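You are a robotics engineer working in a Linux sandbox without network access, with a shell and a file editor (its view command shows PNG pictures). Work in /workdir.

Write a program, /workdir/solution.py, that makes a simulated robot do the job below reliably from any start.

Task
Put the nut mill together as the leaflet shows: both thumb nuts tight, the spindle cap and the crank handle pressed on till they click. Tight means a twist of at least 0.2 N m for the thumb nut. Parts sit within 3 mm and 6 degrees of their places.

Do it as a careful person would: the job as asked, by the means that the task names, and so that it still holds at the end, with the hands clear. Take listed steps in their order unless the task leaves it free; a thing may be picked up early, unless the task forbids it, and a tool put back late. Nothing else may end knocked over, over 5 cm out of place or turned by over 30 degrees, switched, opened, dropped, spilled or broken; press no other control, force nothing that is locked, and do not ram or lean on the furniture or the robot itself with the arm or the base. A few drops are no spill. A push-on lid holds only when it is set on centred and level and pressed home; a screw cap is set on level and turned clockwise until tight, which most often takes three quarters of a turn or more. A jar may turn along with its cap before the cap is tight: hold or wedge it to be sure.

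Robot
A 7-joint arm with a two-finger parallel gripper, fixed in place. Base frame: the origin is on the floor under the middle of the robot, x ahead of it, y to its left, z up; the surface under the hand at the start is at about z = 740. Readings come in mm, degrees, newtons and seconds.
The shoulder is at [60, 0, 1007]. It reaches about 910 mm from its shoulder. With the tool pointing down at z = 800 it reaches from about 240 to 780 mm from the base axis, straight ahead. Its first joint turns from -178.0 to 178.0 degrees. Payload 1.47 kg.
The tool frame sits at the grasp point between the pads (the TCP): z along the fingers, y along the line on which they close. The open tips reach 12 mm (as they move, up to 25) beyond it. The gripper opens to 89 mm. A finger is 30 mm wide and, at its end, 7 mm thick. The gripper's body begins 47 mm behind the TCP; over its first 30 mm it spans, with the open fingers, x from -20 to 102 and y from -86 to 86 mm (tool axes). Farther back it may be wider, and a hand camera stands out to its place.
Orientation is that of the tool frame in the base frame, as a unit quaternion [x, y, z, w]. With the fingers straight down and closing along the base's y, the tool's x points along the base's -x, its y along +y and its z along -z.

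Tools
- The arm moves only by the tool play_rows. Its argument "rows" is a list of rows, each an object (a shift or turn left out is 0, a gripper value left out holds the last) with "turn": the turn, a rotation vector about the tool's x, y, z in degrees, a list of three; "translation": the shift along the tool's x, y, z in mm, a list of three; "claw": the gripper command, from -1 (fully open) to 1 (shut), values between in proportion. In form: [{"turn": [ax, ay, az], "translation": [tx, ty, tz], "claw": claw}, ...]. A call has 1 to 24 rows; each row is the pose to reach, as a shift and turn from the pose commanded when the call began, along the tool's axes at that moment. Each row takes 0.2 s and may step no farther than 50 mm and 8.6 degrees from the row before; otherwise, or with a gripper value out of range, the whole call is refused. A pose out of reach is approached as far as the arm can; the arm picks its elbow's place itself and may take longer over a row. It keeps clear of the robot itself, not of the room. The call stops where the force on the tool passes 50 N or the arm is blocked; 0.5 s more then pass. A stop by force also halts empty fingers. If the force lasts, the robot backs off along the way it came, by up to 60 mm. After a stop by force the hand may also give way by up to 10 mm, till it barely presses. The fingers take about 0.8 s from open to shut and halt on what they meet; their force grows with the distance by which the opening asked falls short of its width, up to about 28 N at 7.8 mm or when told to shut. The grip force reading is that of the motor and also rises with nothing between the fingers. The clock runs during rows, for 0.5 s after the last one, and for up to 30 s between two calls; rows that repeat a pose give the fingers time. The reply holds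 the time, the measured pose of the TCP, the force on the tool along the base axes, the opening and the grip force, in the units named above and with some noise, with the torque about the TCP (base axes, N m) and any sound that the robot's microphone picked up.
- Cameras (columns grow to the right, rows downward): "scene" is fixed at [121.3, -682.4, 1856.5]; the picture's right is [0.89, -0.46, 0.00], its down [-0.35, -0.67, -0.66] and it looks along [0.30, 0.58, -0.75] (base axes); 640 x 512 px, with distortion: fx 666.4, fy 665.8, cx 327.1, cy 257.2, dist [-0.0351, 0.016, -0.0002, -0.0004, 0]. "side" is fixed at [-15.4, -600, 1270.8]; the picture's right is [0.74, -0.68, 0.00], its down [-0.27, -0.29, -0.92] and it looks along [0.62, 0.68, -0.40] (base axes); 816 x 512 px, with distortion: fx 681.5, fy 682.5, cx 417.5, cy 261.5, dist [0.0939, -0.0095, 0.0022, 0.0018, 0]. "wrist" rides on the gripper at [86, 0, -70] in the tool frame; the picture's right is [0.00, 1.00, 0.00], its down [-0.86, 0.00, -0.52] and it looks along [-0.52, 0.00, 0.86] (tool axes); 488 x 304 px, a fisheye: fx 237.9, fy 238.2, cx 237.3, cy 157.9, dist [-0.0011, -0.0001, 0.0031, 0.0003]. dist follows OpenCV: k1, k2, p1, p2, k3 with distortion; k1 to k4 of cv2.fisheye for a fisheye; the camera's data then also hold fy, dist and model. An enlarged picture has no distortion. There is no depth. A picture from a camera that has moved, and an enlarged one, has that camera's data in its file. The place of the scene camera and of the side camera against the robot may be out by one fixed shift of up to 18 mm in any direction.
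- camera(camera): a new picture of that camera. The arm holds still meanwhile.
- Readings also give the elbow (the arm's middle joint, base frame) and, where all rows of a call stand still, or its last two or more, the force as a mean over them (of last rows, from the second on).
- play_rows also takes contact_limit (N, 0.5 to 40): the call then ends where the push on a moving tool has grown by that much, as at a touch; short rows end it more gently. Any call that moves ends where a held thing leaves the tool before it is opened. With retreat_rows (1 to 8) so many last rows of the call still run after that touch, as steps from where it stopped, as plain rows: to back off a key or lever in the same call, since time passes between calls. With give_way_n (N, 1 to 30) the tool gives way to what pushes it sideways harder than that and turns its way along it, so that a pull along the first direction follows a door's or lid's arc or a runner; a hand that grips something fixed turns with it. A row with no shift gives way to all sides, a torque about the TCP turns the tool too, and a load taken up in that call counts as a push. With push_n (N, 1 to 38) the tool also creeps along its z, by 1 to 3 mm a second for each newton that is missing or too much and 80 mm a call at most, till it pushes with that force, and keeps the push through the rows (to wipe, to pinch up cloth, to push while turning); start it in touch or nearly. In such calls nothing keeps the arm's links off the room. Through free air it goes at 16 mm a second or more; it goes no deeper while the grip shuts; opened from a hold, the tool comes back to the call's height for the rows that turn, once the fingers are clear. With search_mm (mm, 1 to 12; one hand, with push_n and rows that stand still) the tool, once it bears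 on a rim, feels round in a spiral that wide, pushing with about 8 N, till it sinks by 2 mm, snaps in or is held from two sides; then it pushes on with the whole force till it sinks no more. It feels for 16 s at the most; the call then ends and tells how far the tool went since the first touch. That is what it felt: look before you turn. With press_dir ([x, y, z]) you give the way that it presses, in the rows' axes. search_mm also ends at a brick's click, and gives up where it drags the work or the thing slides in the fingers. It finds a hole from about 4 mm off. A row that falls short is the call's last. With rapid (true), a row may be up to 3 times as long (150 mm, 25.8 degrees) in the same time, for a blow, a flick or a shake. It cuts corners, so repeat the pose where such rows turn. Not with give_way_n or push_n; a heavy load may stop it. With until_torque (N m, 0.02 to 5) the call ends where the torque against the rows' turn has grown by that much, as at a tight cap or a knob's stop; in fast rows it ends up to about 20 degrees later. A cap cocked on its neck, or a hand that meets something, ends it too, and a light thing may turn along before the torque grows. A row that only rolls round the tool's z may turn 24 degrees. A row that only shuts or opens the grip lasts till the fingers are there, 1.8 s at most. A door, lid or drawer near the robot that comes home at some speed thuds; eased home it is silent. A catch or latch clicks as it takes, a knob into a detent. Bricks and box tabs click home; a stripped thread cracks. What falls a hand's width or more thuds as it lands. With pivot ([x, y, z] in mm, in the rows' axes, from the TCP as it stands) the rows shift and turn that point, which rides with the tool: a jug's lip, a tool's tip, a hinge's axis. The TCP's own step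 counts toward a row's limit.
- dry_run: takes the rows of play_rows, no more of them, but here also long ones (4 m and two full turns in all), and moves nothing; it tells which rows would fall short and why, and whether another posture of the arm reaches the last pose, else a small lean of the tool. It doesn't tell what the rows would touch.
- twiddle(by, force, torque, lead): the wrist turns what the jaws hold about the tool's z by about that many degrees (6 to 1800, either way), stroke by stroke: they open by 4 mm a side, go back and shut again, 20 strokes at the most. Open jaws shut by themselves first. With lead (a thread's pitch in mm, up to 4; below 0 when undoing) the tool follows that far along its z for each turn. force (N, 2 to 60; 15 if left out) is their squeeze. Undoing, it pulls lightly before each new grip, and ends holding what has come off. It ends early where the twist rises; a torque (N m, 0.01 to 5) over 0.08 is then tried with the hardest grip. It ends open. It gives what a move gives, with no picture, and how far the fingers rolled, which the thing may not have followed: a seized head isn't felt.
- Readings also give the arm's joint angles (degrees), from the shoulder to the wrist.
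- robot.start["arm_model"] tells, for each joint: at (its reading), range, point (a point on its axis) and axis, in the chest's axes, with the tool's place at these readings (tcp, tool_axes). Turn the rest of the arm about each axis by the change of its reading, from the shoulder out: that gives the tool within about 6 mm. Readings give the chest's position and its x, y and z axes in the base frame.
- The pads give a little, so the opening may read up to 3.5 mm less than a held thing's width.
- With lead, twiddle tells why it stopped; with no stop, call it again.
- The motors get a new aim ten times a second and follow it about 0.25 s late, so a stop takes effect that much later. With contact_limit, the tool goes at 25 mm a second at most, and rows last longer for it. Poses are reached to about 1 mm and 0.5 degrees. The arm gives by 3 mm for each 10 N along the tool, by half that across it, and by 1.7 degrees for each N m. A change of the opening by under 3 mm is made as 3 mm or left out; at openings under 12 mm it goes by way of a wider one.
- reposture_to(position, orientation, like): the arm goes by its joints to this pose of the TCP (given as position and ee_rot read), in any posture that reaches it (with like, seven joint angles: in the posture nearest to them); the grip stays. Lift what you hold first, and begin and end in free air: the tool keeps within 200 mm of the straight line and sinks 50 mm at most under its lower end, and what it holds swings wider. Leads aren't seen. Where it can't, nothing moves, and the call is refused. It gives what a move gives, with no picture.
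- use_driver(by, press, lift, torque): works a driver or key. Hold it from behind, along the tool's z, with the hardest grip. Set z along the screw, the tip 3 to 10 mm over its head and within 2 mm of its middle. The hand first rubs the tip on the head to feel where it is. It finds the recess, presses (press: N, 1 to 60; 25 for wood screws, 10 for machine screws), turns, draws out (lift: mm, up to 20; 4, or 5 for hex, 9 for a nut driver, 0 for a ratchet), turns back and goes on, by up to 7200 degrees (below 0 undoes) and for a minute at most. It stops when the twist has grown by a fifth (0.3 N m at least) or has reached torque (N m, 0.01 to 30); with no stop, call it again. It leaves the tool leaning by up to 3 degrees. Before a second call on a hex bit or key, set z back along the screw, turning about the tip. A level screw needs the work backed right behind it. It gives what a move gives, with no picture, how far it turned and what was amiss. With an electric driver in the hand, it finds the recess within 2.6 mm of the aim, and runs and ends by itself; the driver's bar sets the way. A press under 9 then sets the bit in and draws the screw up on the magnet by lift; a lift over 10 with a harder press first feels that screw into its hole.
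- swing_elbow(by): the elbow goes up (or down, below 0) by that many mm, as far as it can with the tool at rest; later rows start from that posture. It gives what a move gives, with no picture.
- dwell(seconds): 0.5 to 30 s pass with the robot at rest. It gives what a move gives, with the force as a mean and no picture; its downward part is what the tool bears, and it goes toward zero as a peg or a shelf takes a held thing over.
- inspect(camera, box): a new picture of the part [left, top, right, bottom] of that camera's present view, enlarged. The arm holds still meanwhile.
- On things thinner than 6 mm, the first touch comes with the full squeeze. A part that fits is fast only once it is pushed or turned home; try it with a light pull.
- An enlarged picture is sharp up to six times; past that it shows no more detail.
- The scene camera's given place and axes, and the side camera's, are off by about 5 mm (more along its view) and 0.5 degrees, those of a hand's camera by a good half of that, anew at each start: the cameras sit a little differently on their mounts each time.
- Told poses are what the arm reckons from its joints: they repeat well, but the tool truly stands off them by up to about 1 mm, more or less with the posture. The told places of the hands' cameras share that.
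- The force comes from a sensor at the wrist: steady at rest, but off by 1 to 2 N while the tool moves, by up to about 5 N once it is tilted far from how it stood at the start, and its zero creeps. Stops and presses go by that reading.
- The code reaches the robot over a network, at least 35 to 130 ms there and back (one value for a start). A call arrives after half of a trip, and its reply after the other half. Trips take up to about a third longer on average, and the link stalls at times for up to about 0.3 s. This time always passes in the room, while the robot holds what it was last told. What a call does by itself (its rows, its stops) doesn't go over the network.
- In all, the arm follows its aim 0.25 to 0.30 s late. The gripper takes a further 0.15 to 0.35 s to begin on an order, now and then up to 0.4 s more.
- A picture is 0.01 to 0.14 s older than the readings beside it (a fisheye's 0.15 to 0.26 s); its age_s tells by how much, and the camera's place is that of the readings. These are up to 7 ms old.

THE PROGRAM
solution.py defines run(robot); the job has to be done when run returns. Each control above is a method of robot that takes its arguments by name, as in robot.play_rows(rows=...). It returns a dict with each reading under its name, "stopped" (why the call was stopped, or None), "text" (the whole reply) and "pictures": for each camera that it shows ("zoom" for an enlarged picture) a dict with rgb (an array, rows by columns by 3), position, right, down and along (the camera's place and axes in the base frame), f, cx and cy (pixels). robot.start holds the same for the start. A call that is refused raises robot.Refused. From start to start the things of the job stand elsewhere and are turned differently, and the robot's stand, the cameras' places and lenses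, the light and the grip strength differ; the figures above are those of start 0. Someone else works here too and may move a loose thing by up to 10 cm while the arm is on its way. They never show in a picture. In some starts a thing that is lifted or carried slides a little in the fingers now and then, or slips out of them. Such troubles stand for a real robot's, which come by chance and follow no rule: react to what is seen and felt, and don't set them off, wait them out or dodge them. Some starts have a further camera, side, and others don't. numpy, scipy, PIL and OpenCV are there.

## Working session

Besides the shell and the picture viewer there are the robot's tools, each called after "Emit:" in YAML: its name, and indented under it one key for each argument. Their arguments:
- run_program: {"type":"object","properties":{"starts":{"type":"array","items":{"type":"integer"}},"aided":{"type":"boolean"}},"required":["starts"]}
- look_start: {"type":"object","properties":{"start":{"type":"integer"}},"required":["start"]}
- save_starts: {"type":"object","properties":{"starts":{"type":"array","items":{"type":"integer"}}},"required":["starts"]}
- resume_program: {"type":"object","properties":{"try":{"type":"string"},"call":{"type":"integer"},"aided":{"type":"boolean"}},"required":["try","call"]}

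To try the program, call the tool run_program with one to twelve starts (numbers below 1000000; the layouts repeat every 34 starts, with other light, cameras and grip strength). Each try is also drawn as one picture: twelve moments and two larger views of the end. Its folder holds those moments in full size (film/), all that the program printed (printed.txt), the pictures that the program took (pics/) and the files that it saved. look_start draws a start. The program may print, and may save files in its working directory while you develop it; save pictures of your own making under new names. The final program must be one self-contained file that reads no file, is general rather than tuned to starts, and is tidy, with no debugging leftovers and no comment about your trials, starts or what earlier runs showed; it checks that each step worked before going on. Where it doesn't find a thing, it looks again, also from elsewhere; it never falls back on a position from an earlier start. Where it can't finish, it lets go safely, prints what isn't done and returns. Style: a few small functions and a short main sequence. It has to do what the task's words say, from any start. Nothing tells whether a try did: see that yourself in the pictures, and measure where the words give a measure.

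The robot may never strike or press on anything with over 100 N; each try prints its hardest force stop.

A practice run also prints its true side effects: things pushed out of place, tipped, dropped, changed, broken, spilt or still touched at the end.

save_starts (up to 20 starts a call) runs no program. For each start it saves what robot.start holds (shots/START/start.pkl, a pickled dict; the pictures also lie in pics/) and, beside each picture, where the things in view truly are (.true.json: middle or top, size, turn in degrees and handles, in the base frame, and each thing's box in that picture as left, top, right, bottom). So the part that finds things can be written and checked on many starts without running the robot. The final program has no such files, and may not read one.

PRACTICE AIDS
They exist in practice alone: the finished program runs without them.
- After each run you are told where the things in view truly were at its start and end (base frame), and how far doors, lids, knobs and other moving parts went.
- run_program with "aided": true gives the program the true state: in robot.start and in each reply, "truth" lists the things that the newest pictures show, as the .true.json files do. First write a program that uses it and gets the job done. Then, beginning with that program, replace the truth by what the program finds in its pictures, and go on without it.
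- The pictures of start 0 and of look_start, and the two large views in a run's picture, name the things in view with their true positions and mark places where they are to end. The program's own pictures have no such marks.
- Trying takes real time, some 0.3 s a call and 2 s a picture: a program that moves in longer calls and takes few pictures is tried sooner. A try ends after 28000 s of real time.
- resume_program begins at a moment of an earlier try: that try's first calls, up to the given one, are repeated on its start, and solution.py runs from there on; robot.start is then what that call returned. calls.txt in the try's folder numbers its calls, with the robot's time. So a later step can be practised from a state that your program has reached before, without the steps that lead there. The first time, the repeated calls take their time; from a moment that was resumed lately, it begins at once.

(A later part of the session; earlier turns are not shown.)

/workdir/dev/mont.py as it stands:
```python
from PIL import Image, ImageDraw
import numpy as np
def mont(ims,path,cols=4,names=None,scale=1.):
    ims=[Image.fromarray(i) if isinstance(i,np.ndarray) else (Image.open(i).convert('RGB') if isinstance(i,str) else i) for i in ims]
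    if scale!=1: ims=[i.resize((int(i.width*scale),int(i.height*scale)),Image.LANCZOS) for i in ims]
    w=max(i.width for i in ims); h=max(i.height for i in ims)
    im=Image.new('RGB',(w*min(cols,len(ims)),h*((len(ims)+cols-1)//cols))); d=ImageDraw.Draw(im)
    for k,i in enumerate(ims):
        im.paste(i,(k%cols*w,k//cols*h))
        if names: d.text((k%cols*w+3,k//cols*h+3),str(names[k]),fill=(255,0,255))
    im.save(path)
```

```bash
cd /workdir; wc -l src/*; cat src/g_bench.py
```

```text
  184 src/a_geom.py
  119 src/b_shapes.py
  198 src/c_fit.py
  168 src/d_hand.py
  212 src/e_find.py
  284 src/f_plan.py
  213 src/g_bench.py
  300 src/h_work.py
   13 src/z_main.py
 1691 total
# ---------------------------------------------------------------- keeping track of the table

SEEN, FAINT = 0.38, 0.3


def spots(azimuths, radii):
    return [(azimuth, radius) for k, azimuth in enumerate(azimuths) for radius in radii[::(-1) ** k]]


SWEEPS = [spots((39, 13, -13, -39), (350, 515, 700, 890)), spots((-52, -26, 0, 26, 52), (400, 600, 800))]


def sweep(hand, places):
    """Takes two pictures of the table at each azimuth and radius."""
    hand.rise(310)
    views, z = [], hand.aim[2, 3] if hand.load else TABLE + 310
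    for azimuth, radius in places:
        reach, lean = (np.interp(radius, (350, 515, 700, 890), v) for v in ((380, 480, 600, 720), (0, 10, 20, 30)))
        hand.swing(raised(hand_pose(apply(flat(yaw=azimuth), (reach, 0, z)), azimuth, lean), 0))
        views += [hand.picture(box) for box in ((60, 0, 245, 185), (230, 0, 415, 185))]
    return Survey(views)


def views_around(hand, base):
    azimuth, views = bearing(base.place), []
    hand.swing(raised(hand_pose(base.place, azimuth), 310))
    hand.untwist(hand.aim)
    for roll, height in ((-135, 230), (-45, 300), (45, 230), (135, 300)):
        hand.swing(raised(hand_pose(apply(flat(*base.place, azimuth + roll), (30, 0, 0)), azimuth + roll), height))
        views.append(hand.look(base, 25))
    return views


def close_up(hand, thing):
    """Takes enlarged pictures of a thing on the table from two sides."""
    azimuth, radius, views = bearing(thing.middle), norm(thing.middle[:2]), []
    for side in (-7, 7):
        place = apply(flat(yaw=azimuth + side), (np.clip(radius - 50, 330, 650), 0, TABLE + 285))
        hand.swing(raised(hand_pose(place, azimuth - 3 * side, np.interp(radius, (380, 850), (0, 30))), 0))
        views.append(hand.look(thing, 15))
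    return Survey(views)


def first_look(hand):
    """Finds the base and calibrates the camera on it; returns the base, the views of it and the survey of the table."""
    told = hand.mount.copy()
    hand.rise(360)
    hand.untwist(hand_pose(apply(flat(yaw=39), (380, 0, TABLE + 360)), 39))
    for places in SWEEPS * 2:
        views = sweep(hand, places).views
        for along in (0, 8, -8):  # the camera's given place is least sure along its view
            hand.mount[:], survey = told @ flat(z=along), Survey(views)
            base = survey.choose(survey.standing("base", base_shape()), [])
            if base and calibrate(base, around := views_around(hand, base), survey) > 0.66:
                return base, around, Survey(views)
    raise Mishap("the base cannot be found")


def height_over(seat, thing):
    return apply(inv(seat), thing.place)[2]


def likeliest(sightings, lead=0.03):
    """Of the (score, pose) pairs the first, unless the next one leads by that much."""
    return max(enumerate(sightings), key=lambda entry: entry[1][0] - lead * entry[0])[1]


class Bench:
    """What is known of the table: the mill as far as it is built, and the things around it."""

    def __init__(self, hand):
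        self.hand, self.failed = hand, []
        self.mill, around, survey = first_look(hand)
        self.things, missing = [self.mill] + survey.leaflet(), []
        for kind in list(COLOURS)[1:]:
            for _ in range(2 if kind in ("nut", "sleeve") else 1):
                thing = survey.choose(survey.standing(kind), self.things)
                (self.things if thing else missing).append(thing or Thing(kind, np.eye(4)))
        parts = [t for t in self.things if t.kind != "leaflet"]
        refine(parts, survey.views + around, self.things, reaches=(1.5, 1, 0.7, 0.5), calibrate=True)
        log("mount", hand.mount[:3, 3], turn_of(hand.mount))  # dev
        area = ConvexHull(np.concatenate([t.skin[:, :2] for t in parts])).equations
        self.outside = (CELLS @ area[:, :2].T + area[:, 2]).max(-1)
        self.clutter = np.zeros(self.outside.shape)
        for thing in missing:
            self.search(thing, SWEEPS[::-1])
            self.things.append(thing)
        self.clutter[(cv2.dilate(unexplained(survey.views, self.things), np.ones((9, 9))) > 0.2) & (self.outside > 5)] = 1

    def part(self, kind):
        return next(t for t in self.things if t.kind == kind)

    def others(self, thing):
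        return [t for t in self.things if t is not thing]

    def room(self, part, headroom=0):
        return Room(self.others(part), self.outside, self.clutter, self.failed, headroom)

    def search(self, thing, sweeps=None):
        """Looks for a thing that has moved or fallen over: near its last place, then all over the table."""
        azimuth, radius = bearing(thing.place), norm(thing.place[:2])
        resting = [t for t in self.others(thing) if t is not self.hand.load]
        for places in sweeps or [spots((azimuth - 8, azimuth + 8), (radius - 60, radius + 60))] + SWEEPS:
            survey = sweep(self.hand, places)
            pushed = [t for t in resting if t.kind in HOLDS and survey.lacks(t, resting)]
            still = [t for t in resting if t not in pushed]
            if self.find(thing, survey, still, (self.clutter > 0) | (self.outside > 250)):
                for other in pushed:
                    self.find(other, survey, still + [thing], norm(CELLS - other.place[:2]) > 120)
                return
        raise Mishap(f"the {thing.kind} cannot be found")

    def find(self, thing, survey, resting, barred):
        """Takes the thing's pose from the survey, and checks it from nearer if the thing can fall over."""
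        kind, known = thing.kind, [t for t in resting if (t.kind, thing.kind) != ("stand", "spindle")]
        shape, yaws = (thing.shape, yaw_of(thing.pose) + np.arange(-44, 45, 4)) if thing is self.mill else (None, None)
        candidates = list(survey.standing(kind, shape, yaws, barred))
        candidates += survey.lying(kind, resting, barred) if kind in LYING else []
        found = survey.choose(candidates, known)
        if found and kind in LYING:
            found = close_up(self.hand, found).choose(candidates, known, blur=0.5)
        FINDS.append((len(SHOTS), kind, [(t.kind, t.pose.copy()) for t in known], STEP[0], [t.pose for t in candidates], found and found.pose))  # dev
        if found:
            mistaken = kind == "nut" and found.pose[:3, 2] @ thing.pose[:3, 2] < -0.5  # its two ends look alike
            thing.pose, thing.shape = found.upended if mistaken else found.pose, found.shape
        return found

    def measure(self, thing, view, shifts, slack, others, blur=0.7, pivot=np.eye(4)):
        """How well the view shows the thing within the shifts of its pose, and in which pose it does."""
        trial = Thing(thing.kind, thing.pose, thing.shape)
        snap(trial, [view], shifts, others, blur, pivot)
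        met = refine([trial], [view], others, slack, (2, 1.5, 1, 0.7, 0.5, 0.4, 0.4), pivot=pivot)
        score = snap(trial, [view], np.eye(4)[None], others, 0.35 if "tip" in thing.kind else 0.7)
        log("   see", thing.kind, float(score), float(met), "d", (trial.place - thing.place) @ view.tool[:3, :3], "turn", turn_of(inv(thing.pose) @ trial.pose), versus(self.hand, trial))  # dev
        shot(view, [trial], others, thing.kind)  # dev
        note(self, trial, thing.pose, score, others)  # dev
        return score, trial.pose

    def sight(self, thing, reach, others=None):
        """Measures a resting thing that is at most reach mm off; false if its place is in view and it is not there."""
        view, others = self.hand.look(thing, reach + 6), others or self.others(thing)
        yaws = np.arange(-3, 3.1) if thing.oriented else [0]
        score, pose = likeliest(self.measure(thing, view, shift_grid(r, r / 8, yaws), ON_TABLE, others, max(r / 7, 0.6), thing.level)
                                for r in ((3, reach) if reach > 4 else (reach,)))
        if score > SEEN:
            thing.pose = pose
        return score > SEEN or len(view.edges(thing, others)) < 25 or not view.inside(view.pixels(thing.middle))

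    def sight_load(self):
        """Measures how the load sits in the fingers; it may have slid down in them."""
        hand, load = self.hand, self.hand.load
        view, slack = hand.look(load, 16), (0.07, 1, 3, 0.3, 0.2, 1)
        score, pose = likeliest(self.measure(load, view, lifts(heights), slack, [self.mill], pivot=hand.pads)
                                for heights in (np.r_[-1.5:2:0.5], np.r_[-13:-1.5:0.5, 2:6:0.5]))
        if score > FAINT:
            load.pose, hand.held = pose, inv(hand.pose) @ pose

    def sight_on_mill(self, part, seat, span):
        """How well the part is seen on its seat or up to span mm above, and in which pose."""
        trial = Thing(part.kind, self.mill.pose @ seat)
        view, slack = self.hand.look(trial, 10 + span / 2), (0.1, 0.1, 1, 0.1, 0.1, 2)
        near = shift_grid(2 if part.kind == "cup" else 0.5, 0.5, range(-5, 6) if part.kind == "crank" else [0])
        score, pose = likeliest((self.measure(trial, view, shifts, slack, [self.mill]) for shifts in (near, lifts(np.r_[4:span:0.5]))), 0.05)
        log("SEAT", part.kind, float(score), (inv(trial.pose) @ pose)[:3, 3], round(yaw_of(inv(trial.pose) @ pose), 1), versus(self.hand, trial, True))  # dev
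        return score, pose

    def hover(self, seat, roll):
        place = apply(self.mill.pose, (*seat[:2, 3], self.mill.shape.top + 70))
        self.hand.rise(place[2] - TABLE)
        self.hand.swing(raised(hand_pose(place, bearing(place) + roll), 0), 89)

    def locate(self, part, seat, span):
        """Finds the part on the mill, from up to three sides, or else on the table; returns its height over the seat."""
        score, pose = self.sight_on_mill(part, seat, 20) if self.over_mill(part) else (0, None)
        for roll in (-100, 100):
            if pose is not None and score < SEEN:
                self.hover(seat, roll)
                score, pose = likeliest([(score, pose), self.sight_on_mill(part, seat, span)], 0)
        if score < SEEN:
            try:
                self.search(part)
                return np.inf
            except Mishap:
                if score < FAINT:
                    raise
        part.pose = pose
        return height_over(self.mill.pose @ seat, part)

    def over_mill(self, part):
        return self.mill.shape.distance(apply(inv(self.mill.pose), [(*part.place[:2], TABLE + 5)]))[0] < 20

    def crank_turn(self, seat):
        """By how many degrees the crank has turned out of its place."""
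        crank, turns = Thing("crank", self.mill.pose @ seat), np.array([flat(yaw=yaw) for yaw in range(-180, 180)])
        for roll in (0, 100, -100):
            self.hover(flat(), roll)
            score, pose = self.measure(crank, self.hand.look(self.mill, 20), turns, (0.5, 0.5, 0.3, 0.1, 0.1, 5), [], pivot=inv(DROOP))
            log("CRANK", float(score), yaw_of(inv(crank.pose) @ pose), versus(self.hand, crank, True))  # dev
            if score > FAINT:
                return yaw_of(inv(crank.pose) @ pose)
        raise Mishap("the crank is not seen")

    def relax_arm(self):
        if self.hand.twisted():
            log("UNTWIST", self.hand.joints)  # dev
            self.hand.swing(raised(hand_pose(self.mill.place, bearing(self.mill.place)), 360))
            self.hand.untwist(self.hand.aim)

    def join(self, part, seat):
        self.things.remove(part)
        self.mill.shape.add(part.shape, seat)
```

```bash
cd /workdir; cat src/e_find.py; sed -n 1,40p runs/039_start227/log.txt
```

```text
# ---------------------------------------------------------------- finding the parts

CELL = 2.0
CELLS = np.stack(np.meshgrid(np.arange(180, 980, CELL), np.arange(-700, 700, CELL)), -1)
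# Brightness, redness and blueness against the table, as logarithms; the most telling shapes come first.
COLOURS = {
    "base": (-0.5, -0.22, -0.1), "cup": (-0.41, 0.19, -0.24), "deck": (-0.32, -0.22, -0.1),
    "hopper": (-1.0, 0.44, -0.28), "bridge": (-0.4, -0.23, -0.12), "red ring": (-0.7, 0.8, -0.04),
    "nut": (-0.25, 0.23, -0.8), "collar": (-0.3, -0.35, 0.37), "burr ring": (-0.22, 0, 0),
    "spindle": (-0.24, 0.02, 0), "sleeve": (-0.83, 0, 0), "auger": (0.13, 0.02, -0.03), "crank": (-0.57, 0, 0.04),
    "handle": (-0.48, 0.22, -0.15), "cap": (-0.72, 0, 0),
}


def plane(height, cells=CELLS):
    return np.dstack([cells, np.full(cells.shape[:2], TABLE + height)])


def at_cells(chart, points):
    return sample(chart, (np.atleast_2d(points)[:, :2] - CELLS[0, 0]) / CELL)[:, 0]


def peaks(chart, count, apart):
    """The cells with the highest values."""
    for _ in range(count):
        peak = np.unravel_index(chart.argmax(), chart.shape)
        yield peak
        chart = np.where(norm(CELLS - CELLS[peak]) < apart, -np.inf, chart)


def level_edges(views, height):
    """Picture edges gathered on a level plane. Only edges that really lie in the plane add up on it."""
    points, total, count = plane(height), np.zeros(CELLS.shape, np.float32), np.zeros(CELLS.shape[:2], np.float32)
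    for view in views:
        rows, columns = np.nonzero(view.inside(view.pixels(points[::8, ::8])))
        if len(rows):
            part = tuple(slice(max(8 * k.min() - 8, 0), 8 * k.max() + 8) for k in (rows, columns))
            pixels = view.pixels(cv2.resize(points[part], None, fx=2, fy=2))
            field = edge_field(sample(view.image, pixels), 0.9) * view.inside(pixels)[..., None]
            total[part] += cv2.resize(field, None, fx=0.5, fy=0.5, interpolation=cv2.INTER_AREA)
            count[part] += view.inside(pixels[::2, ::2])
    field = np.pad(total / np.maximum(count, 1)[..., None], ((128, 128), (128, 128), (0, 0)))
    return field.transpose(2, 0, 1).copy()


def unexplained(views, known):
    """For each cell, how strongly all pictures of it show edges that belong to no known thing."""
    cells = CELLS[::2, ::2]
    least = np.full(cells.shape[:2], np.inf, np.float32)
    for view in views:
        seen = cv2.erode(view.sees(plane(2, cells), known).astype(np.uint8), np.ones((5, 5))) > 0
        strength = cv2.GaussianBlur(norm(edge_field(view.image, 1.2)), (0, 0), 4)
        least[seen] = np.minimum(least, sample(strength, view.pixels(plane(10, cells)))[..., 0])[seen]
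    return cv2.resize(np.where(np.isfinite(least), least, 0), None, fx=2, fy=2)


class Survey:
    """Pictures of the table from above, and the parts that they may show."""

    def __init__(self, views):
        self.views = views
        self.edges = functools.lru_cache(14)(functools.partial(level_edges, views))

    def match(self, rows):
        height, width = CELLS.shape[:2]
        score = np.zeros((height, width), np.float32)
        for x, y, z, tx, ty, _ in rows:
            i, j = round(y / CELL) + 128, round(x / CELL) + 128
            field = self.edges(2 * round(z / 2))[:, i:i + height, j:j + width]
            score += cv2.addWeighted(field[0], ty * ty - tx * tx, field[1], -2 * tx * ty, 0)
        return score / len(rows)

    def standing(self, kind, shape=None, yaws=None, barred=False, rest=flat(z=TABLE)):
        """Yields the shape in the rest pose, moved and turned to where its level edges are met best."""
        shape = shape or SHAPES["spindle in stand" if kind == "spindle" else kind]
        rest = above(rest, -shape.skin[:, 2].min() * (kind == "spindle"))
        eye = 1e4 * rest[2, :3]
        rows = shape.outline(eye)
        rows = rows[~shape.hides(rows[:, :3], eye, -0.25)]
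        rows = np.c_[apply(rest, rows[:, :3]) - TABLE * UP, rows[:, 3:] @ rest[:3, :3].T]
        rows = rows[(abs(rows[:, 5]) < 0.3) & ((rows[:, 2] > 3) | (kind == "cap"))]
        rows = rows[::len(rows) // 90 + 1]
        best, turn = np.full(CELLS.shape[:2], -1.0), np.zeros(CELLS.shape[:2])
        for yaw in np.arange(0, SYMMETRY.get(kind, 1), 4) if yaws is None else yaws:
            score = self.match(apply(flat(yaw=yaw), rows.reshape(-1, 2, 3)).reshape(-1, 6))
            turn[score > best], best = yaw, np.maximum(best, score)
        for peak in peaks(np.where(barred, -1, best), 4 if kind in SYMMETRY else 16, 14):
            yield Thing(kind, flat(*CELLS[peak], 0, turn[peak]) @ rest, shape)

    def lying(self, kind, known, barred):
        """Yields the poses on its side or its head in which the part best fits what is new on the table."""
        if kind == "cup":
            yield from (cup for rest in LYING[kind] for cup in self.standing(kind, None, range(0, 180, 4), barred, rest))
            return
        size = norm(SHAPES[kind].skin).max()
        shifts = shift_grid(10 + 2 * round(size / 7), 2, (-7, 0, 7))
        novelty = cv2.GaussianBlur(np.where(barred, 0, unexplained(self.views, known)), (0, 0), 4)
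        for peak, rest in itertools.product(peaks(novelty, 7, 20 + size / 5), LYING[kind]):
            things = [Thing(kind, flat(yaw=yaw) @ rest) for yaw in range(0, 360 if tilt_of(rest) < 135 else 1, 20)]
            things = [Thing(kind, flat(*CELLS[peak] - thing.middle[:2]) @ thing.pose) for thing in things]
            views, near = self.showing(things[0])[:3], [t for t in known if norm(t.place[:2] - CELLS[peak]) < 200]
            yield from sorted(things, key=lambda thing: -snap(thing, views, shifts, near, 1.5, thing.level))[:4]

    def showing(self, thing):
        return [view for view in self.views if view.inside(view.pixels(np.r_[thing.middle[:2], TABLE + 15]))]

    def lacks(self, thing, others):
        """Whether the thing's place is in plain view and the thing is not there."""
        others = [t for t in others if t is not thing]
        views = [view for view in self.showing(thing) if len(view.edges(thing, others)) > 0.6 * len(view.edges(thing)) > 20]
        score = snap(Thing(thing.kind, thing.pose, thing.shape), views, shift_grid(2, 1), others, pivot=thing.level)
        if views: log("   there?", thing.kind, len(views), float(score))  # dev
        return len(views) > 1 and score < 0.3

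    def choose(self, candidates, known, blur=1.0):
        """The candidate that the pictures bear out best and that is near the known things but clear of them, or None."""
        best, most = None, -np.inf
        scores = []  # dev
        for thing in candidates:
            views = self.showing(thing)
            if views and not any(overlaps(thing, other) for other in known):
                yaws = [0] if not thing.oriented else range(-6, 7, 2) if thing.lying else range(-2, 3)
                score = snap(thing, views, shift_grid(4 * blur, blur, np.multiply(yaws, blur)), known, blur, thing.level)
                score -= colour_gap(thing, views)
                scores.append((score, colour_gap(thing, views), thing))  # dev
                worth = score - max(0, min((norm(thing.middle - other.middle) for other in known), default=0) - 150) / 1500
                if score > 0.24 + 0.12 * blur and worth > most:
                    best, most = thing, worth
        log("find", best and best.kind, *["| %.2f %.2f %s %s" % (s, g, t.middle[:2].round(), round(bearing(t.pose[:3, 2])) if t.lying else "up") for s, g, t in sorted(scores, key=lambda x: -x[0])[:4]])  # dev
        if best and best.kind == "cup":
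            turn_to_knob(best, self.showing(best))
        if best and best.kind == "cap" and abs(best.pose[2, 2]) > 0.7:
            turn_to_bore(best, self.showing(best))
        return best

    def leaflet(self):
        """Its ruled lines give its plane; sliding it along them gives its ends."""
        leaflet = next(self.standing("leaflet", yaws=np.arange(-160, -40, 1.5), barred=norm(CELLS) < 550))
        snap(leaflet, self.views, shift_grid(4, 1, (-1, -0.5, 0, 0.5, 1)))
        for _ in range(2):
            score = snap(leaflet, self.views, np.array([flat(x) for x in range(-250, 251)]))
        log("leaflet", float(score), leaflet.place, yaw_of(leaflet.pose))  # dev
        return [leaflet] if score > 0.3 else []


def colour_gap(thing, views):
    """By how much the colour of the thing's lower part is wrong for its kind."""
    skin = thing.skin[thing.skin[:, 2] < TABLE + 65]
    middle, tints = (skin.min(0) + skin.max(0)) / 2, []
    around = middle + (skin - middle) * (1 + 24 / norm(skin - middle)[:, None])
    around[:, 2] = TABLE
    for view in views:
        own, table = (np.median(sample(view.image, view.pixels(p)), 0) for p in (middle + 0.8 * (skin - middle), around))
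        red, green, blue = own - table
        tints.append((green, red - green, blue - green))
    known = np.array(COLOURS[thing.kind])
    gap = np.median(tints, 0) - known
    shade = max(0, abs(gap[0]) - (0.6 if thing.lying else 0.25))
    return shade / 2 + max(0, norm(gap[1:]) - 0.06 - 0.25 * norm(known[1:]))


def overlaps(thing, other):
    def core_in(a, b):
        core = 0.6 * a.shape.skin + 0.4 * a.shape.skin.mean(0)
        return b.shape.distance(apply(inv(b.pose) @ a.pose, core)).min() < 0

    return norm(thing.place - other.place) < 300 and (core_in(thing, other) or core_in(other, thing))


def view_angle(thing, view):
    """The angle between the thing's axis and the way to the camera."""
    eye = apply(inv(thing.pose), view.camera[:3, 3])
    return np.degrees(np.arctan2(norm(eye[:2]), eye[2]))


def turn_to_knob(cup, views):
    """A cup turned end for end differs only in where its knob and its inner rim are."""
    def evidence(mark, chance, steepest=180):
        seeing = [view for view in views if len(view.edges(mark, body)) > 12 and view_angle(mark, view) < steepest]
        return snap(mark, seeing, shift_grid(1, 1), body) - chance if seeing else 0

    body = [Thing("cup", cup.pose, Shape().box((-39, 39), (-45, 45), (1.5, 46.5)))]
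    poses = [cup.pose @ frame(24 * UP, turn) @ flat(z=-24) for turn in np.r_[[0 * UP], 180 * np.eye(3)]]
    log("knob", *[np.array([tilt_of(p), evidence(Thing("rim", p), 0.0, 68), evidence(Thing("knob", p @ frame((0, -46, 24), (90, 0, 0))), 0.0)]) for p in poses])  # dev
    cup.pose = max((pose for pose in poses if pose[2, 1] < 0.7), key=lambda pose: (
        evidence(Thing("rim", pose), 0.3, 68) + evidence(Thing("knob", pose @ frame((0, -46, 24), (90, 0, 0))), 0.1)))


def turn_to_bore(cap, views):
    """A cap on its head has the outline of an upright one, but a dark middle."""
    ring = np.array([apply(flat(yaw=yaw), (1, 0, 0)) for yaw in range(0, 360, 30)])
    inner, outer = (np.median([sample(v.image, v.pixels(cap.middle + 8 * UP + r * ring)) for v in views]) for r in (2.5, 8))
    if (outer - inner > 0.5) != cap.lying:
        cap.pose = cap.upended


def calibrate(base, around, survey):
    """Fits the camera mount and the base. In views from all around, the mount's error averages out."""
    sightings = [Thing("base", base.pose) for _ in around]
    for sighting, view in zip(sightings, around):
        snap(sighting, [view], shift_grid(24, 1.5, (-3, 0, 3)), blur=2)
    base.pose = flat(*np.mean([s.place for s in sightings], 0), yaw_of(base.pose))
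    around[0].mount[:3, 3] += np.mean([(base.place - s.place) @ v.tool[:3, :3] for s, v in zip(sightings, around)], 0)
    ways = [Thing("base", base.pose @ flat(yaw=yaw)) for yaw in (0, 180)]
    log("base ways", np.array([snap(Thing("base", way.pose), around, shift_grid(4, 1, np.arange(-4, 4.1))) for way in ways]))  # dev
    base.pose = max(ways, key=lambda way: snap(way, around, shift_grid(4, 1, np.arange(-4, 4.1)))).pose
    for reaches in [(6, 6, 5, 5, 4, 4, 3, 3)] * 2 + [(3, 3, 2, 2, 1.2, 1.2, 0.8, 0.5, 0.5)] * 3:
        met = refine([base], around + survey.showing(base), reaches=reaches, calibrate=True)
    log("calibrated", float(met), around[0].mount[:3, 3], turn_of(around[0].mount))  # dev
    return met


[50] find base | 0.61 0.00 [414. 101.] up | 0.33 0.00 [407. 113.] up | 0.31 0.00 [423.  88.] up | 0.29 0.02 [404.  95.] up
[60] base ways [0.62 0.46]
[60] calibrated 0.90 [ 88.53  -4.67 -71.03] [-24.36 -24.49  87.43]
[60] leaflet 0.70 [820.06  68.   740.  ] -90.50
[60] find cup | 0.74 0.00 [575. 280.] up | 0.44 0.00 [589. 290.] up | 0.11 0.23 [567. 641.] up | -0.12 0.39 [684. 647.] up
[60] knob [0.   0.83 0.25] [180.   0.  -0.] [180.     0.     0.25] [ 0.    0.83 -0.  ]
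[60] find deck | 0.72 0.00 [707. 260.] up | 0.37 0.00 [707. 250.] up | 0.18 0.12 [570. 638.] up | -0.03 0.36 [677. 405.] up
[60] find hopper | 0.79 0.00 [ 662. -174.] up | -0.20 0.50 [681. 399.] up | -0.29 0.54 [686. 394.] up | -0.33 0.50 [777. 637.] up
[60] find bridge | 0.80 0.00 [673. -28.] up | 0.51 0.00 [674. -78.] up | 0.50 0.00 [672. -18.] up | 0.31 0.10 [589. 594.] up
[60] find red ring | 0.84 0.00 [ 471. -202.] up | 0.10 0.60 [529. 662.] up | 0.08 0.37 [777.  86.] up | 0.03 0.40 [545. 544.] up
[60] find nut | 0.81 0.00 [572. 175.] up | 0.77 0.01 [596. 108.] up | 0.09 0.55 [702. 658.] up | 0.09 0.52 [531. 657.] up
[60] find nut | 0.77 0.01 [596. 108.] up | 0.09 0.55 [702. 658.] up | 0.09 0.52 [531. 657.] up | 0.09 0.31 [544. 435.] up
[60] find collar | 0.80 0.00 [553. -99.] up | 0.25 0.31 [374. -50.] up | 0.23 0.36 [703. 659.] up | 0.20 0.36 [530. 656.] up
[60] find burr ring | 0.55 0.00 [609.  -7.] up | 0.50 0.00 [529. 646.] up | 0.40 0.00 [568. 650.] up | 0.27 0.01 [701. 649.] up
[60] find spindle | 0.65 0.00 [772.  85.] up | 0.33 0.00 [527. 657.] up | 0.26 0.00 [698. 652.] up | 0.15 0.08 [662. 657.] up
[60] find sleeve | 0.78 0.00 [772. -29.] up | 0.77 0.00 [792.  13.] up | 0.04 0.13 [834. 637.] up | -0.05 0.32 [686. 687.] up
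[60] find sleeve | 0.78 0.00 [792.  13.] up | 0.04 0.13 [834. 637.] up | -0.05 0.32 [686. 687.] up | -0.06 0.35 [ 897. -435.] up
[60] find auger | 0.61 0.00 [ 751. -202.] up | 0.34 0.16 [615. 634.] up | 0.28 0.00 [698. 651.] up | 0.24 0.00 [533. 648.] up
[60] find crank | 0.57 0.00 [385. -81.] up | -0.03 0.16 [668. 636.] up | -0.15 0.41 [584. 630.] up
[60] find handle | 0.69 0.00 [ 549. -158.] up | 0.41 0.00 [546. 485.] up | 0.35 0.02 [550. 364.] up | 0.33 0.00 [545. 379.] up
[60] find cap | 0.39 0.00 [613. 472.] up | 0.37 0.03 [610. 532.] up | 0.36 0.21 [531. 656.] up | 0.36 0.24 [703. 658.] up
[60] mount [ 89.08  -4.56 -71.52] [-24.41 -24.58  87.42]
[60] === step 99 t 67.20
[60] === step 0 t 67.20
[60] UNTWIST [30.9, -25.9, -9.3, 129.4, -4.1, 76.2, -125.2]
[62] plan cup 2.93 [  26.92  604.59  801.49 -107.94    0.  ] [ 11.67 382.2  813.49 -68.17   0.  ]
[64]    see cup 0.75 0.62 d [-0.64  0.01  0.  ] turn [-0.   -0.   -0.18] 
[64]    see cup 0.76 0.59 d [-0.64  0.23  0.  ] turn [-0.   -0.   -0.24] 
[66]    see cup 0.71 0.73 d [1.02 0.23 0.  ] turn [-0.    0.   -0.03] 
[69]       feel False left [0.33 0.01 0.01] f [ 0.51  0.08 -0.01] 19.90
[70]    see cup 0.71 0.73 d [0.19 0.35 0.  ] turn [ 0.    0.   -0.02] 
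[71]    grasped 4.80 [ 0.19 -0.05  0.09]
[74]    see cup 0.72 0.80 d [0.01 0.08 0.05] turn [ 0.09  0.29 -0.27] 
[74]    see cup 0.69 0.69 d [0.05 0.58 2.15] turn [-0.33 -0.19  0.07] 
[75]    see base 0.73 0.94 d [-0.05  0.45  0.  ] turn [0.   0.   0.17] 
[75]    see base 0.73 0.94 d [-0.04  0.45  0.  ] turn [0.   0.   0.17] 
[77]    see base 0.71 0.94 d [ 0.31 -0.74  0.  ] turn [ 0.    0.   -0.08] 
[77]    see base 0.71 0.94 d [ 0.32 -0.75  0.  ] turn [ 0.    0.   -0.08] 
[78]    see cup 0.72 0.82 d [-0.1   0.03  0.01] turn [ 0.03  0.19 -0.03] 
[78]    see cup 0.67 0.74 d [-0.22  0.2   2.73] turn [-0.15  0.06  0.19] 
```

View /workdir/runs/039_start227/film.png

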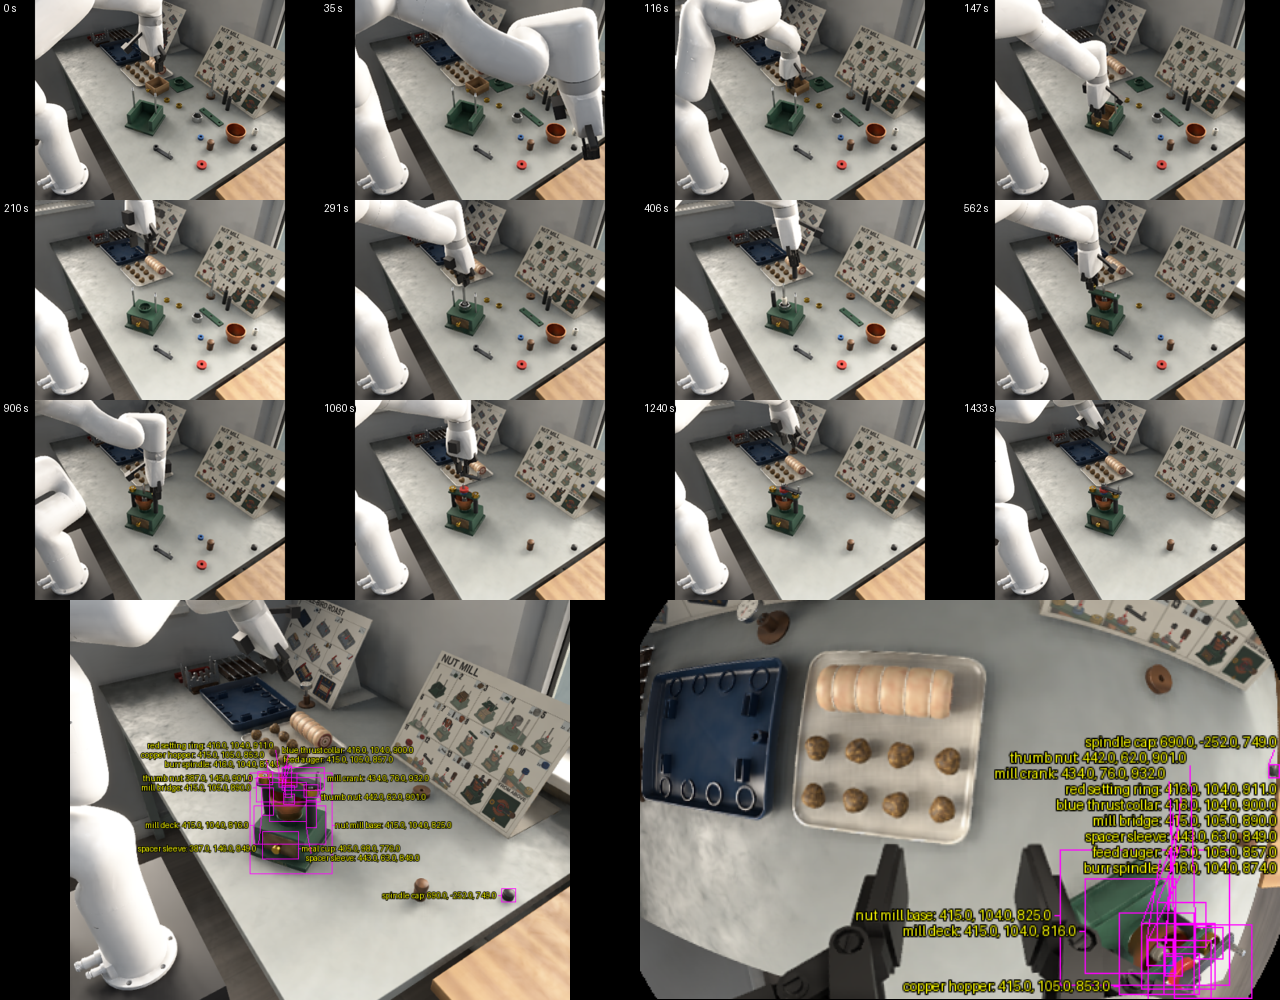

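```bash
cd /workdir; cat dev/dv.py; cat dev/t_all.py; ls runs/039_start227 | grep -v "^o[0-9]"; ls runs/039_start227/pics | head -5; ls runs/039_start227/pics | wc -l
```

```text
import sys,pickle,glob,json; sys.path.insert(0,'/workdir/dev')
from mont import *
import numpy as np
np.set_printoptions(precision=2, suppress=True, linewidth=200)
for f in sorted(glob.glob('/workdir/src/[a-y]_*.py')): exec(compile(open(f).read(),f,'exec'))
NAMES={'nut mill base':'base','meal cup':'cup','mill deck':'deck','burr ring':'burr ring','burr spindle':'spindle','feed auger':'auger','copper hopper':'hopper','spacer sleeve':'sleeve','mill bridge':'bridge','blue thrust collar':'collar','red setting ring':'red ring','mill crank':'crank','thumb nut':'nut','spindle cap':'cap','handle':'handle'}
def from_truth(t):
    k=NAMES[t['name']]; off={'cup':(0,11,0),'crank':(-32.75,0,0)}.get(k,(0,0,0))
    return Thing(k,flat(t['centre'][0],t['centre'][1],t['foot_top_z'][0],t['yaw'])@frame(off))
def read_pose(r):
    T=np.eye(4); T[:3,:3]=Rotation.from_quat(r['ee_rot']).as_matrix(); T[:3,3]=r['position']; return T
def overlay(view,things,others=(),up=2):
    im=np.clip(np.exp(view.image)-20,0,255).astype(np.uint8); im=cv2.resize(im,None,fx=up,fy=up,interpolation=cv2.INTER_CUBIC)
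    for t in things:
        rows=view.edges(t,others)
        if len(rows):
            for u,v in (view.pixels(apply(t.pose,rows[:,:3]))+0.5)*up-0.5: cv2.circle(im,(int(round(u)),int(round(v))),1,(255,0,255),-1)
    return im
def residuals(things,views,others=(),reach=0.6,show=True):
    import collections
    D=collections.defaultdict(list)
    for v in views:
        for t in things:
            rows=v.edges(t,others); tags=v.tags
            if len(rows)<4: continue
            px,n=v.normals(t.pose,rows); g,w=v.gaps(px,n,max(reach*v.scale(t.place),1.5))
            def sl(d): return ((v.pixels(apply(t.pose,rows[:,:3]+0.1*d))-px)*n).sum(1)*10
            out=np.zeros((len(rows),3))
            for i,(r,tag) in enumerate(zip(rows,tags)):
                if tag[0]=='circle': out[i,:2]=r[:2]-tag[3:5]
                elif tag[0]=='cone': out[i,:2]=r[:2]-tag[1:3]
                elif abs(r[5])>.5: out[i,0]=np.sign(r[0])
                else:
                    out[i,:2]=np.abs([r[4],r[3]])*np.sign(r[:2])
            out/=norm(out)[:,None]+1e-9
            a,b=sl(out),sl(np.array([0,0,1.]))
            for i,tag in enumerate(tags): D[(t.kind,tag)].append((a[i],b[i],g[i],w[i],v.scale(t.place)))
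    for k,l in D.items():
        a,b,g,w,s=np.array(l).T; A=np.c_[a,b]/s[:,None]; g=g/s; x=np.zeros(2)
        for it in range(8):
            W=w/(1+((g-A@x)/(0.5 if it<2 else 0.15))**2); x=np.linalg.solve(A.T@(A*W[:,None])+np.diag([.02,.05]),A.T@(g*W))
        if len(l)>=10: print(k,'n',len(l),'w %.2f'%w.mean(),'dr %.2f dz %.2f'%tuple(x),'mad %.2f'%np.median(abs(g-A@x)))
def truth(n):
    seen={}
    for f in glob.glob(f'/workdir/shots/{n%34}/pics/*.true.json'):
        for t in json.load(open(f))['things']: seen[(t['name'],tuple(t['centre']))]=t
    return [from_truth(t) for t in seen.values()]
def load(d,ids=None):
    import re
    n=int(re.search(r'start(\d+)',d).group(1))
    s=pickle.load(open(f'/workdir/shots/{n}/start.pkl','rb'))
    told=inv(read_pose(s))@camera_pose(s['pictures']['wrist']); mount=told.copy(); V=[]
    for k,f in enumerate(sorted(glob.glob(d+'/pics/*zoom.png'))):
        if ids is not None and k not in ids: V.append(None); continue
        p=json.load(open(f[:-3]+'json')); p['rgb']=np.array(Image.open(f).convert('RGB'))
        V.append(View(p,camera_pose(p)@inv(told),mount,89))
    return n,told,mount,V
def calib(b,V,T=()):
    for v in V: pass
    snap(b,V,shift_grid(6,1,(-2,0,2)),T,blur=2)
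    return refine([b],V,T,calibrate=True,reaches=(6,5,4,3,2,2,1.2,1.2,.8,.5,.5))

def load2(d):
    told,S=pickle.load(open(d+'/shots.pkl','rb')); mount=told.copy(); V=[]
    for f,(pose,op) in zip(sorted(glob.glob(d+'/pics/*zoom.png')),S):
        p=json.load(open(f[:-3]+'json')); p['rgb']=np.array(Image.open(f).convert('RGB'))
        V.append(View(p,pose,mount,op))
    return told,mount,V
def load3(d):
    S,M=pickle.load(open(d+'/meas.pkl','rb')); Z=sorted(glob.glob(d+'/pics/*zoom.png')); Z=Z[len(Z)-len(S):]
    def view(k,mount=None):
        p=json.load(open(Z[k][:-3]+'json')); p['rgb']=np.array(Image.open(Z[k]).convert('RGB'))
        return View(p,S[k][0],(M[-1]['mount'] if mount is None else mount).copy(),S[k][1])
    return view,M
def mill_at(step,pose):
    sh=base_shape()
    for s in STEPS[:step]: sh.add(SHAPES[s.kind],s.seat)
    return Thing('base',pose,sh)
def others_of(m): return [mill_at(m['step'],p) if k=='base' else Thing(k,p) for k,p in m['others']]
def log(*a): pass
def state(f):
    _,k,d,ts,pts,rest=pickle.load(open(f,'rb')); T=[]
    for kind,p,sd in ts:
        t=Thing(kind,p)
        if sd: t.shape=Shape(); t.shape.__dict__.update(sd)
        T.append(t)
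    return T,(rest if pts is None else ConvexHull(pts)),d
def scene(d,k):
    _,k,hd,ts,pts,rest=pickle.load(open(f'{d}/state{k:02d}.pkl','rb')); T=[mill_at(k,p) if sd else Thing(kind,p) for kind,p,sd in ts]
    return T,rest['outside'],rest['clutter']
def draw(T,extra=(),clutter=None,s=0.9):
    im=np.full((int(1100*s),int(800*s),3),255,np.uint8); px=lambda p:np.c_[(p[:,0]-180)*s,(550-p[:,1])*s].astype(np.int32)
    if clutter is not None:
        for u,v in px(CELLS[clutter>0]): 
            if 0<=v<len(im) and 0<=u<im.shape[1]: im[v,u]=(255,150,150)
    for t in T:
        cv2.polylines(im,[cv2.convexHull(px(t.skin))],True,(0,0,0)); cv2.putText(im,t.kind,tuple(map(int,px(t.middle[None])[0])),0,.35,(0,0,200))
    for t in extra: cv2.polylines(im,[cv2.convexHull(px(t.skin))],True,(255,0,0))
    return im
# plans every step of every layout offline
from dv import *
import time,re,os
def layout_dirs():
    D={}
    for d in sorted(glob.glob('runs/0[2-9]*_start*')):
        for k in (99,0):
            if os.path.exists(f'{d}/state{k:02d}.pkl') and int(d[5:8])>=22:
                try:
                    T,o,c=scene(d,k); D[int(re.search(r'start(\d+)',d).group(1))%34]=(d,k); break
                except Exception as e: pass
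    return D
def plan_all(d,k):
    T,o,c=scene(d,k if k==0 else 0) if k==0 else scene99(d)
    mill=T[0]; out=[]
    for t in T:
        if t.kind=='spindle': t.shape=SHAPES['spindle in stand']
    if shortfall(mill)>-5:
        sl=[s for s in Room(T[1:],o,c).slides(mill,(24,36,48)) if shortfall(s[0])<shortfall(mill)-8]
        g=plan_drag(mill,sorted(sl,key=lambda s:shortfall(s[0])))
        out.append('settle %.0f %s'%(shortfall(mill),g and round(g.cost)))
        if g: mill.pose=flat(*(0.15*mill.place+0.85*g.goal[:3,3]),yaw_of(mill.pose))
    for step in STEPS:
        part=next(t for t in T if t.kind==step.kind); T.remove(part); note=''
        for r in range(5):
            room=Room(T,o,c,(),step.entry+36-step.short)
            seat=flat(0,-5,12) if step.kind=='cup' else step.seat
            seats=turns_of(step.kind,mill.pose@seat@flat(z=step.short))
            g=plan_grip(part,seats,room,top_grips(HOLDS["nut"], (0,)) if step.kind == "nut" else None)
            if g: break
            g=plan_righting(part,seats,room); how='M'
            if not g: g=plan_slide(part,seats,room); how='D' if g and g.width else 'R'
            if not g: note+='XXXX'; break
            note+='%s%.0f '%(how,g.cost); part.pose=g.goal
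        if note or g.cost>14: out.append('%s:%s%s'%(step.kind,note,g and round(g.cost)))
        if step.kind=='spindle': T.append(Thing('stand',above(part.pose,-7)))
        mill.shape.add(SHAPES[step.kind],step.seat)
    return out
def scene99(d):
    _,k,hd,ts,pts,rest=pickle.load(open(f'{d}/state99.pkl','rb'))
    return [mill_at(0,p) if sd else Thing(kind,p) for kind,p,sd in ts],rest['outside'],rest['clutter']
if __name__=='__main__':
    D=layout_dirs(); part=int(sys.argv[1]); print(sorted(set(range(34))-set(D)))
    for n in sorted(D)[part::2]:
        t0=time.time(); print(n,*plan_all(*D[n]),'%.0fs'%(time.time()-t0),sep=' | ',flush=True)
calls.txt
film
film.png
finds.pkl
log.txt
meas.pkl
pics
printed.txt
solution.py
state00.pkl
state01.pkl
state02.pkl
state03.pkl
state04.pkl
state05.pkl
state06.pkl
state07.pkl
state08.pkl
state09.pkl
state10.pkl
state11.pkl
state12.pkl
state13.pkl
state14.pkl
state99.pkl
000_scene.json
000_scene.png
000_side.json
000_side.png
000_wrist.json
598
```

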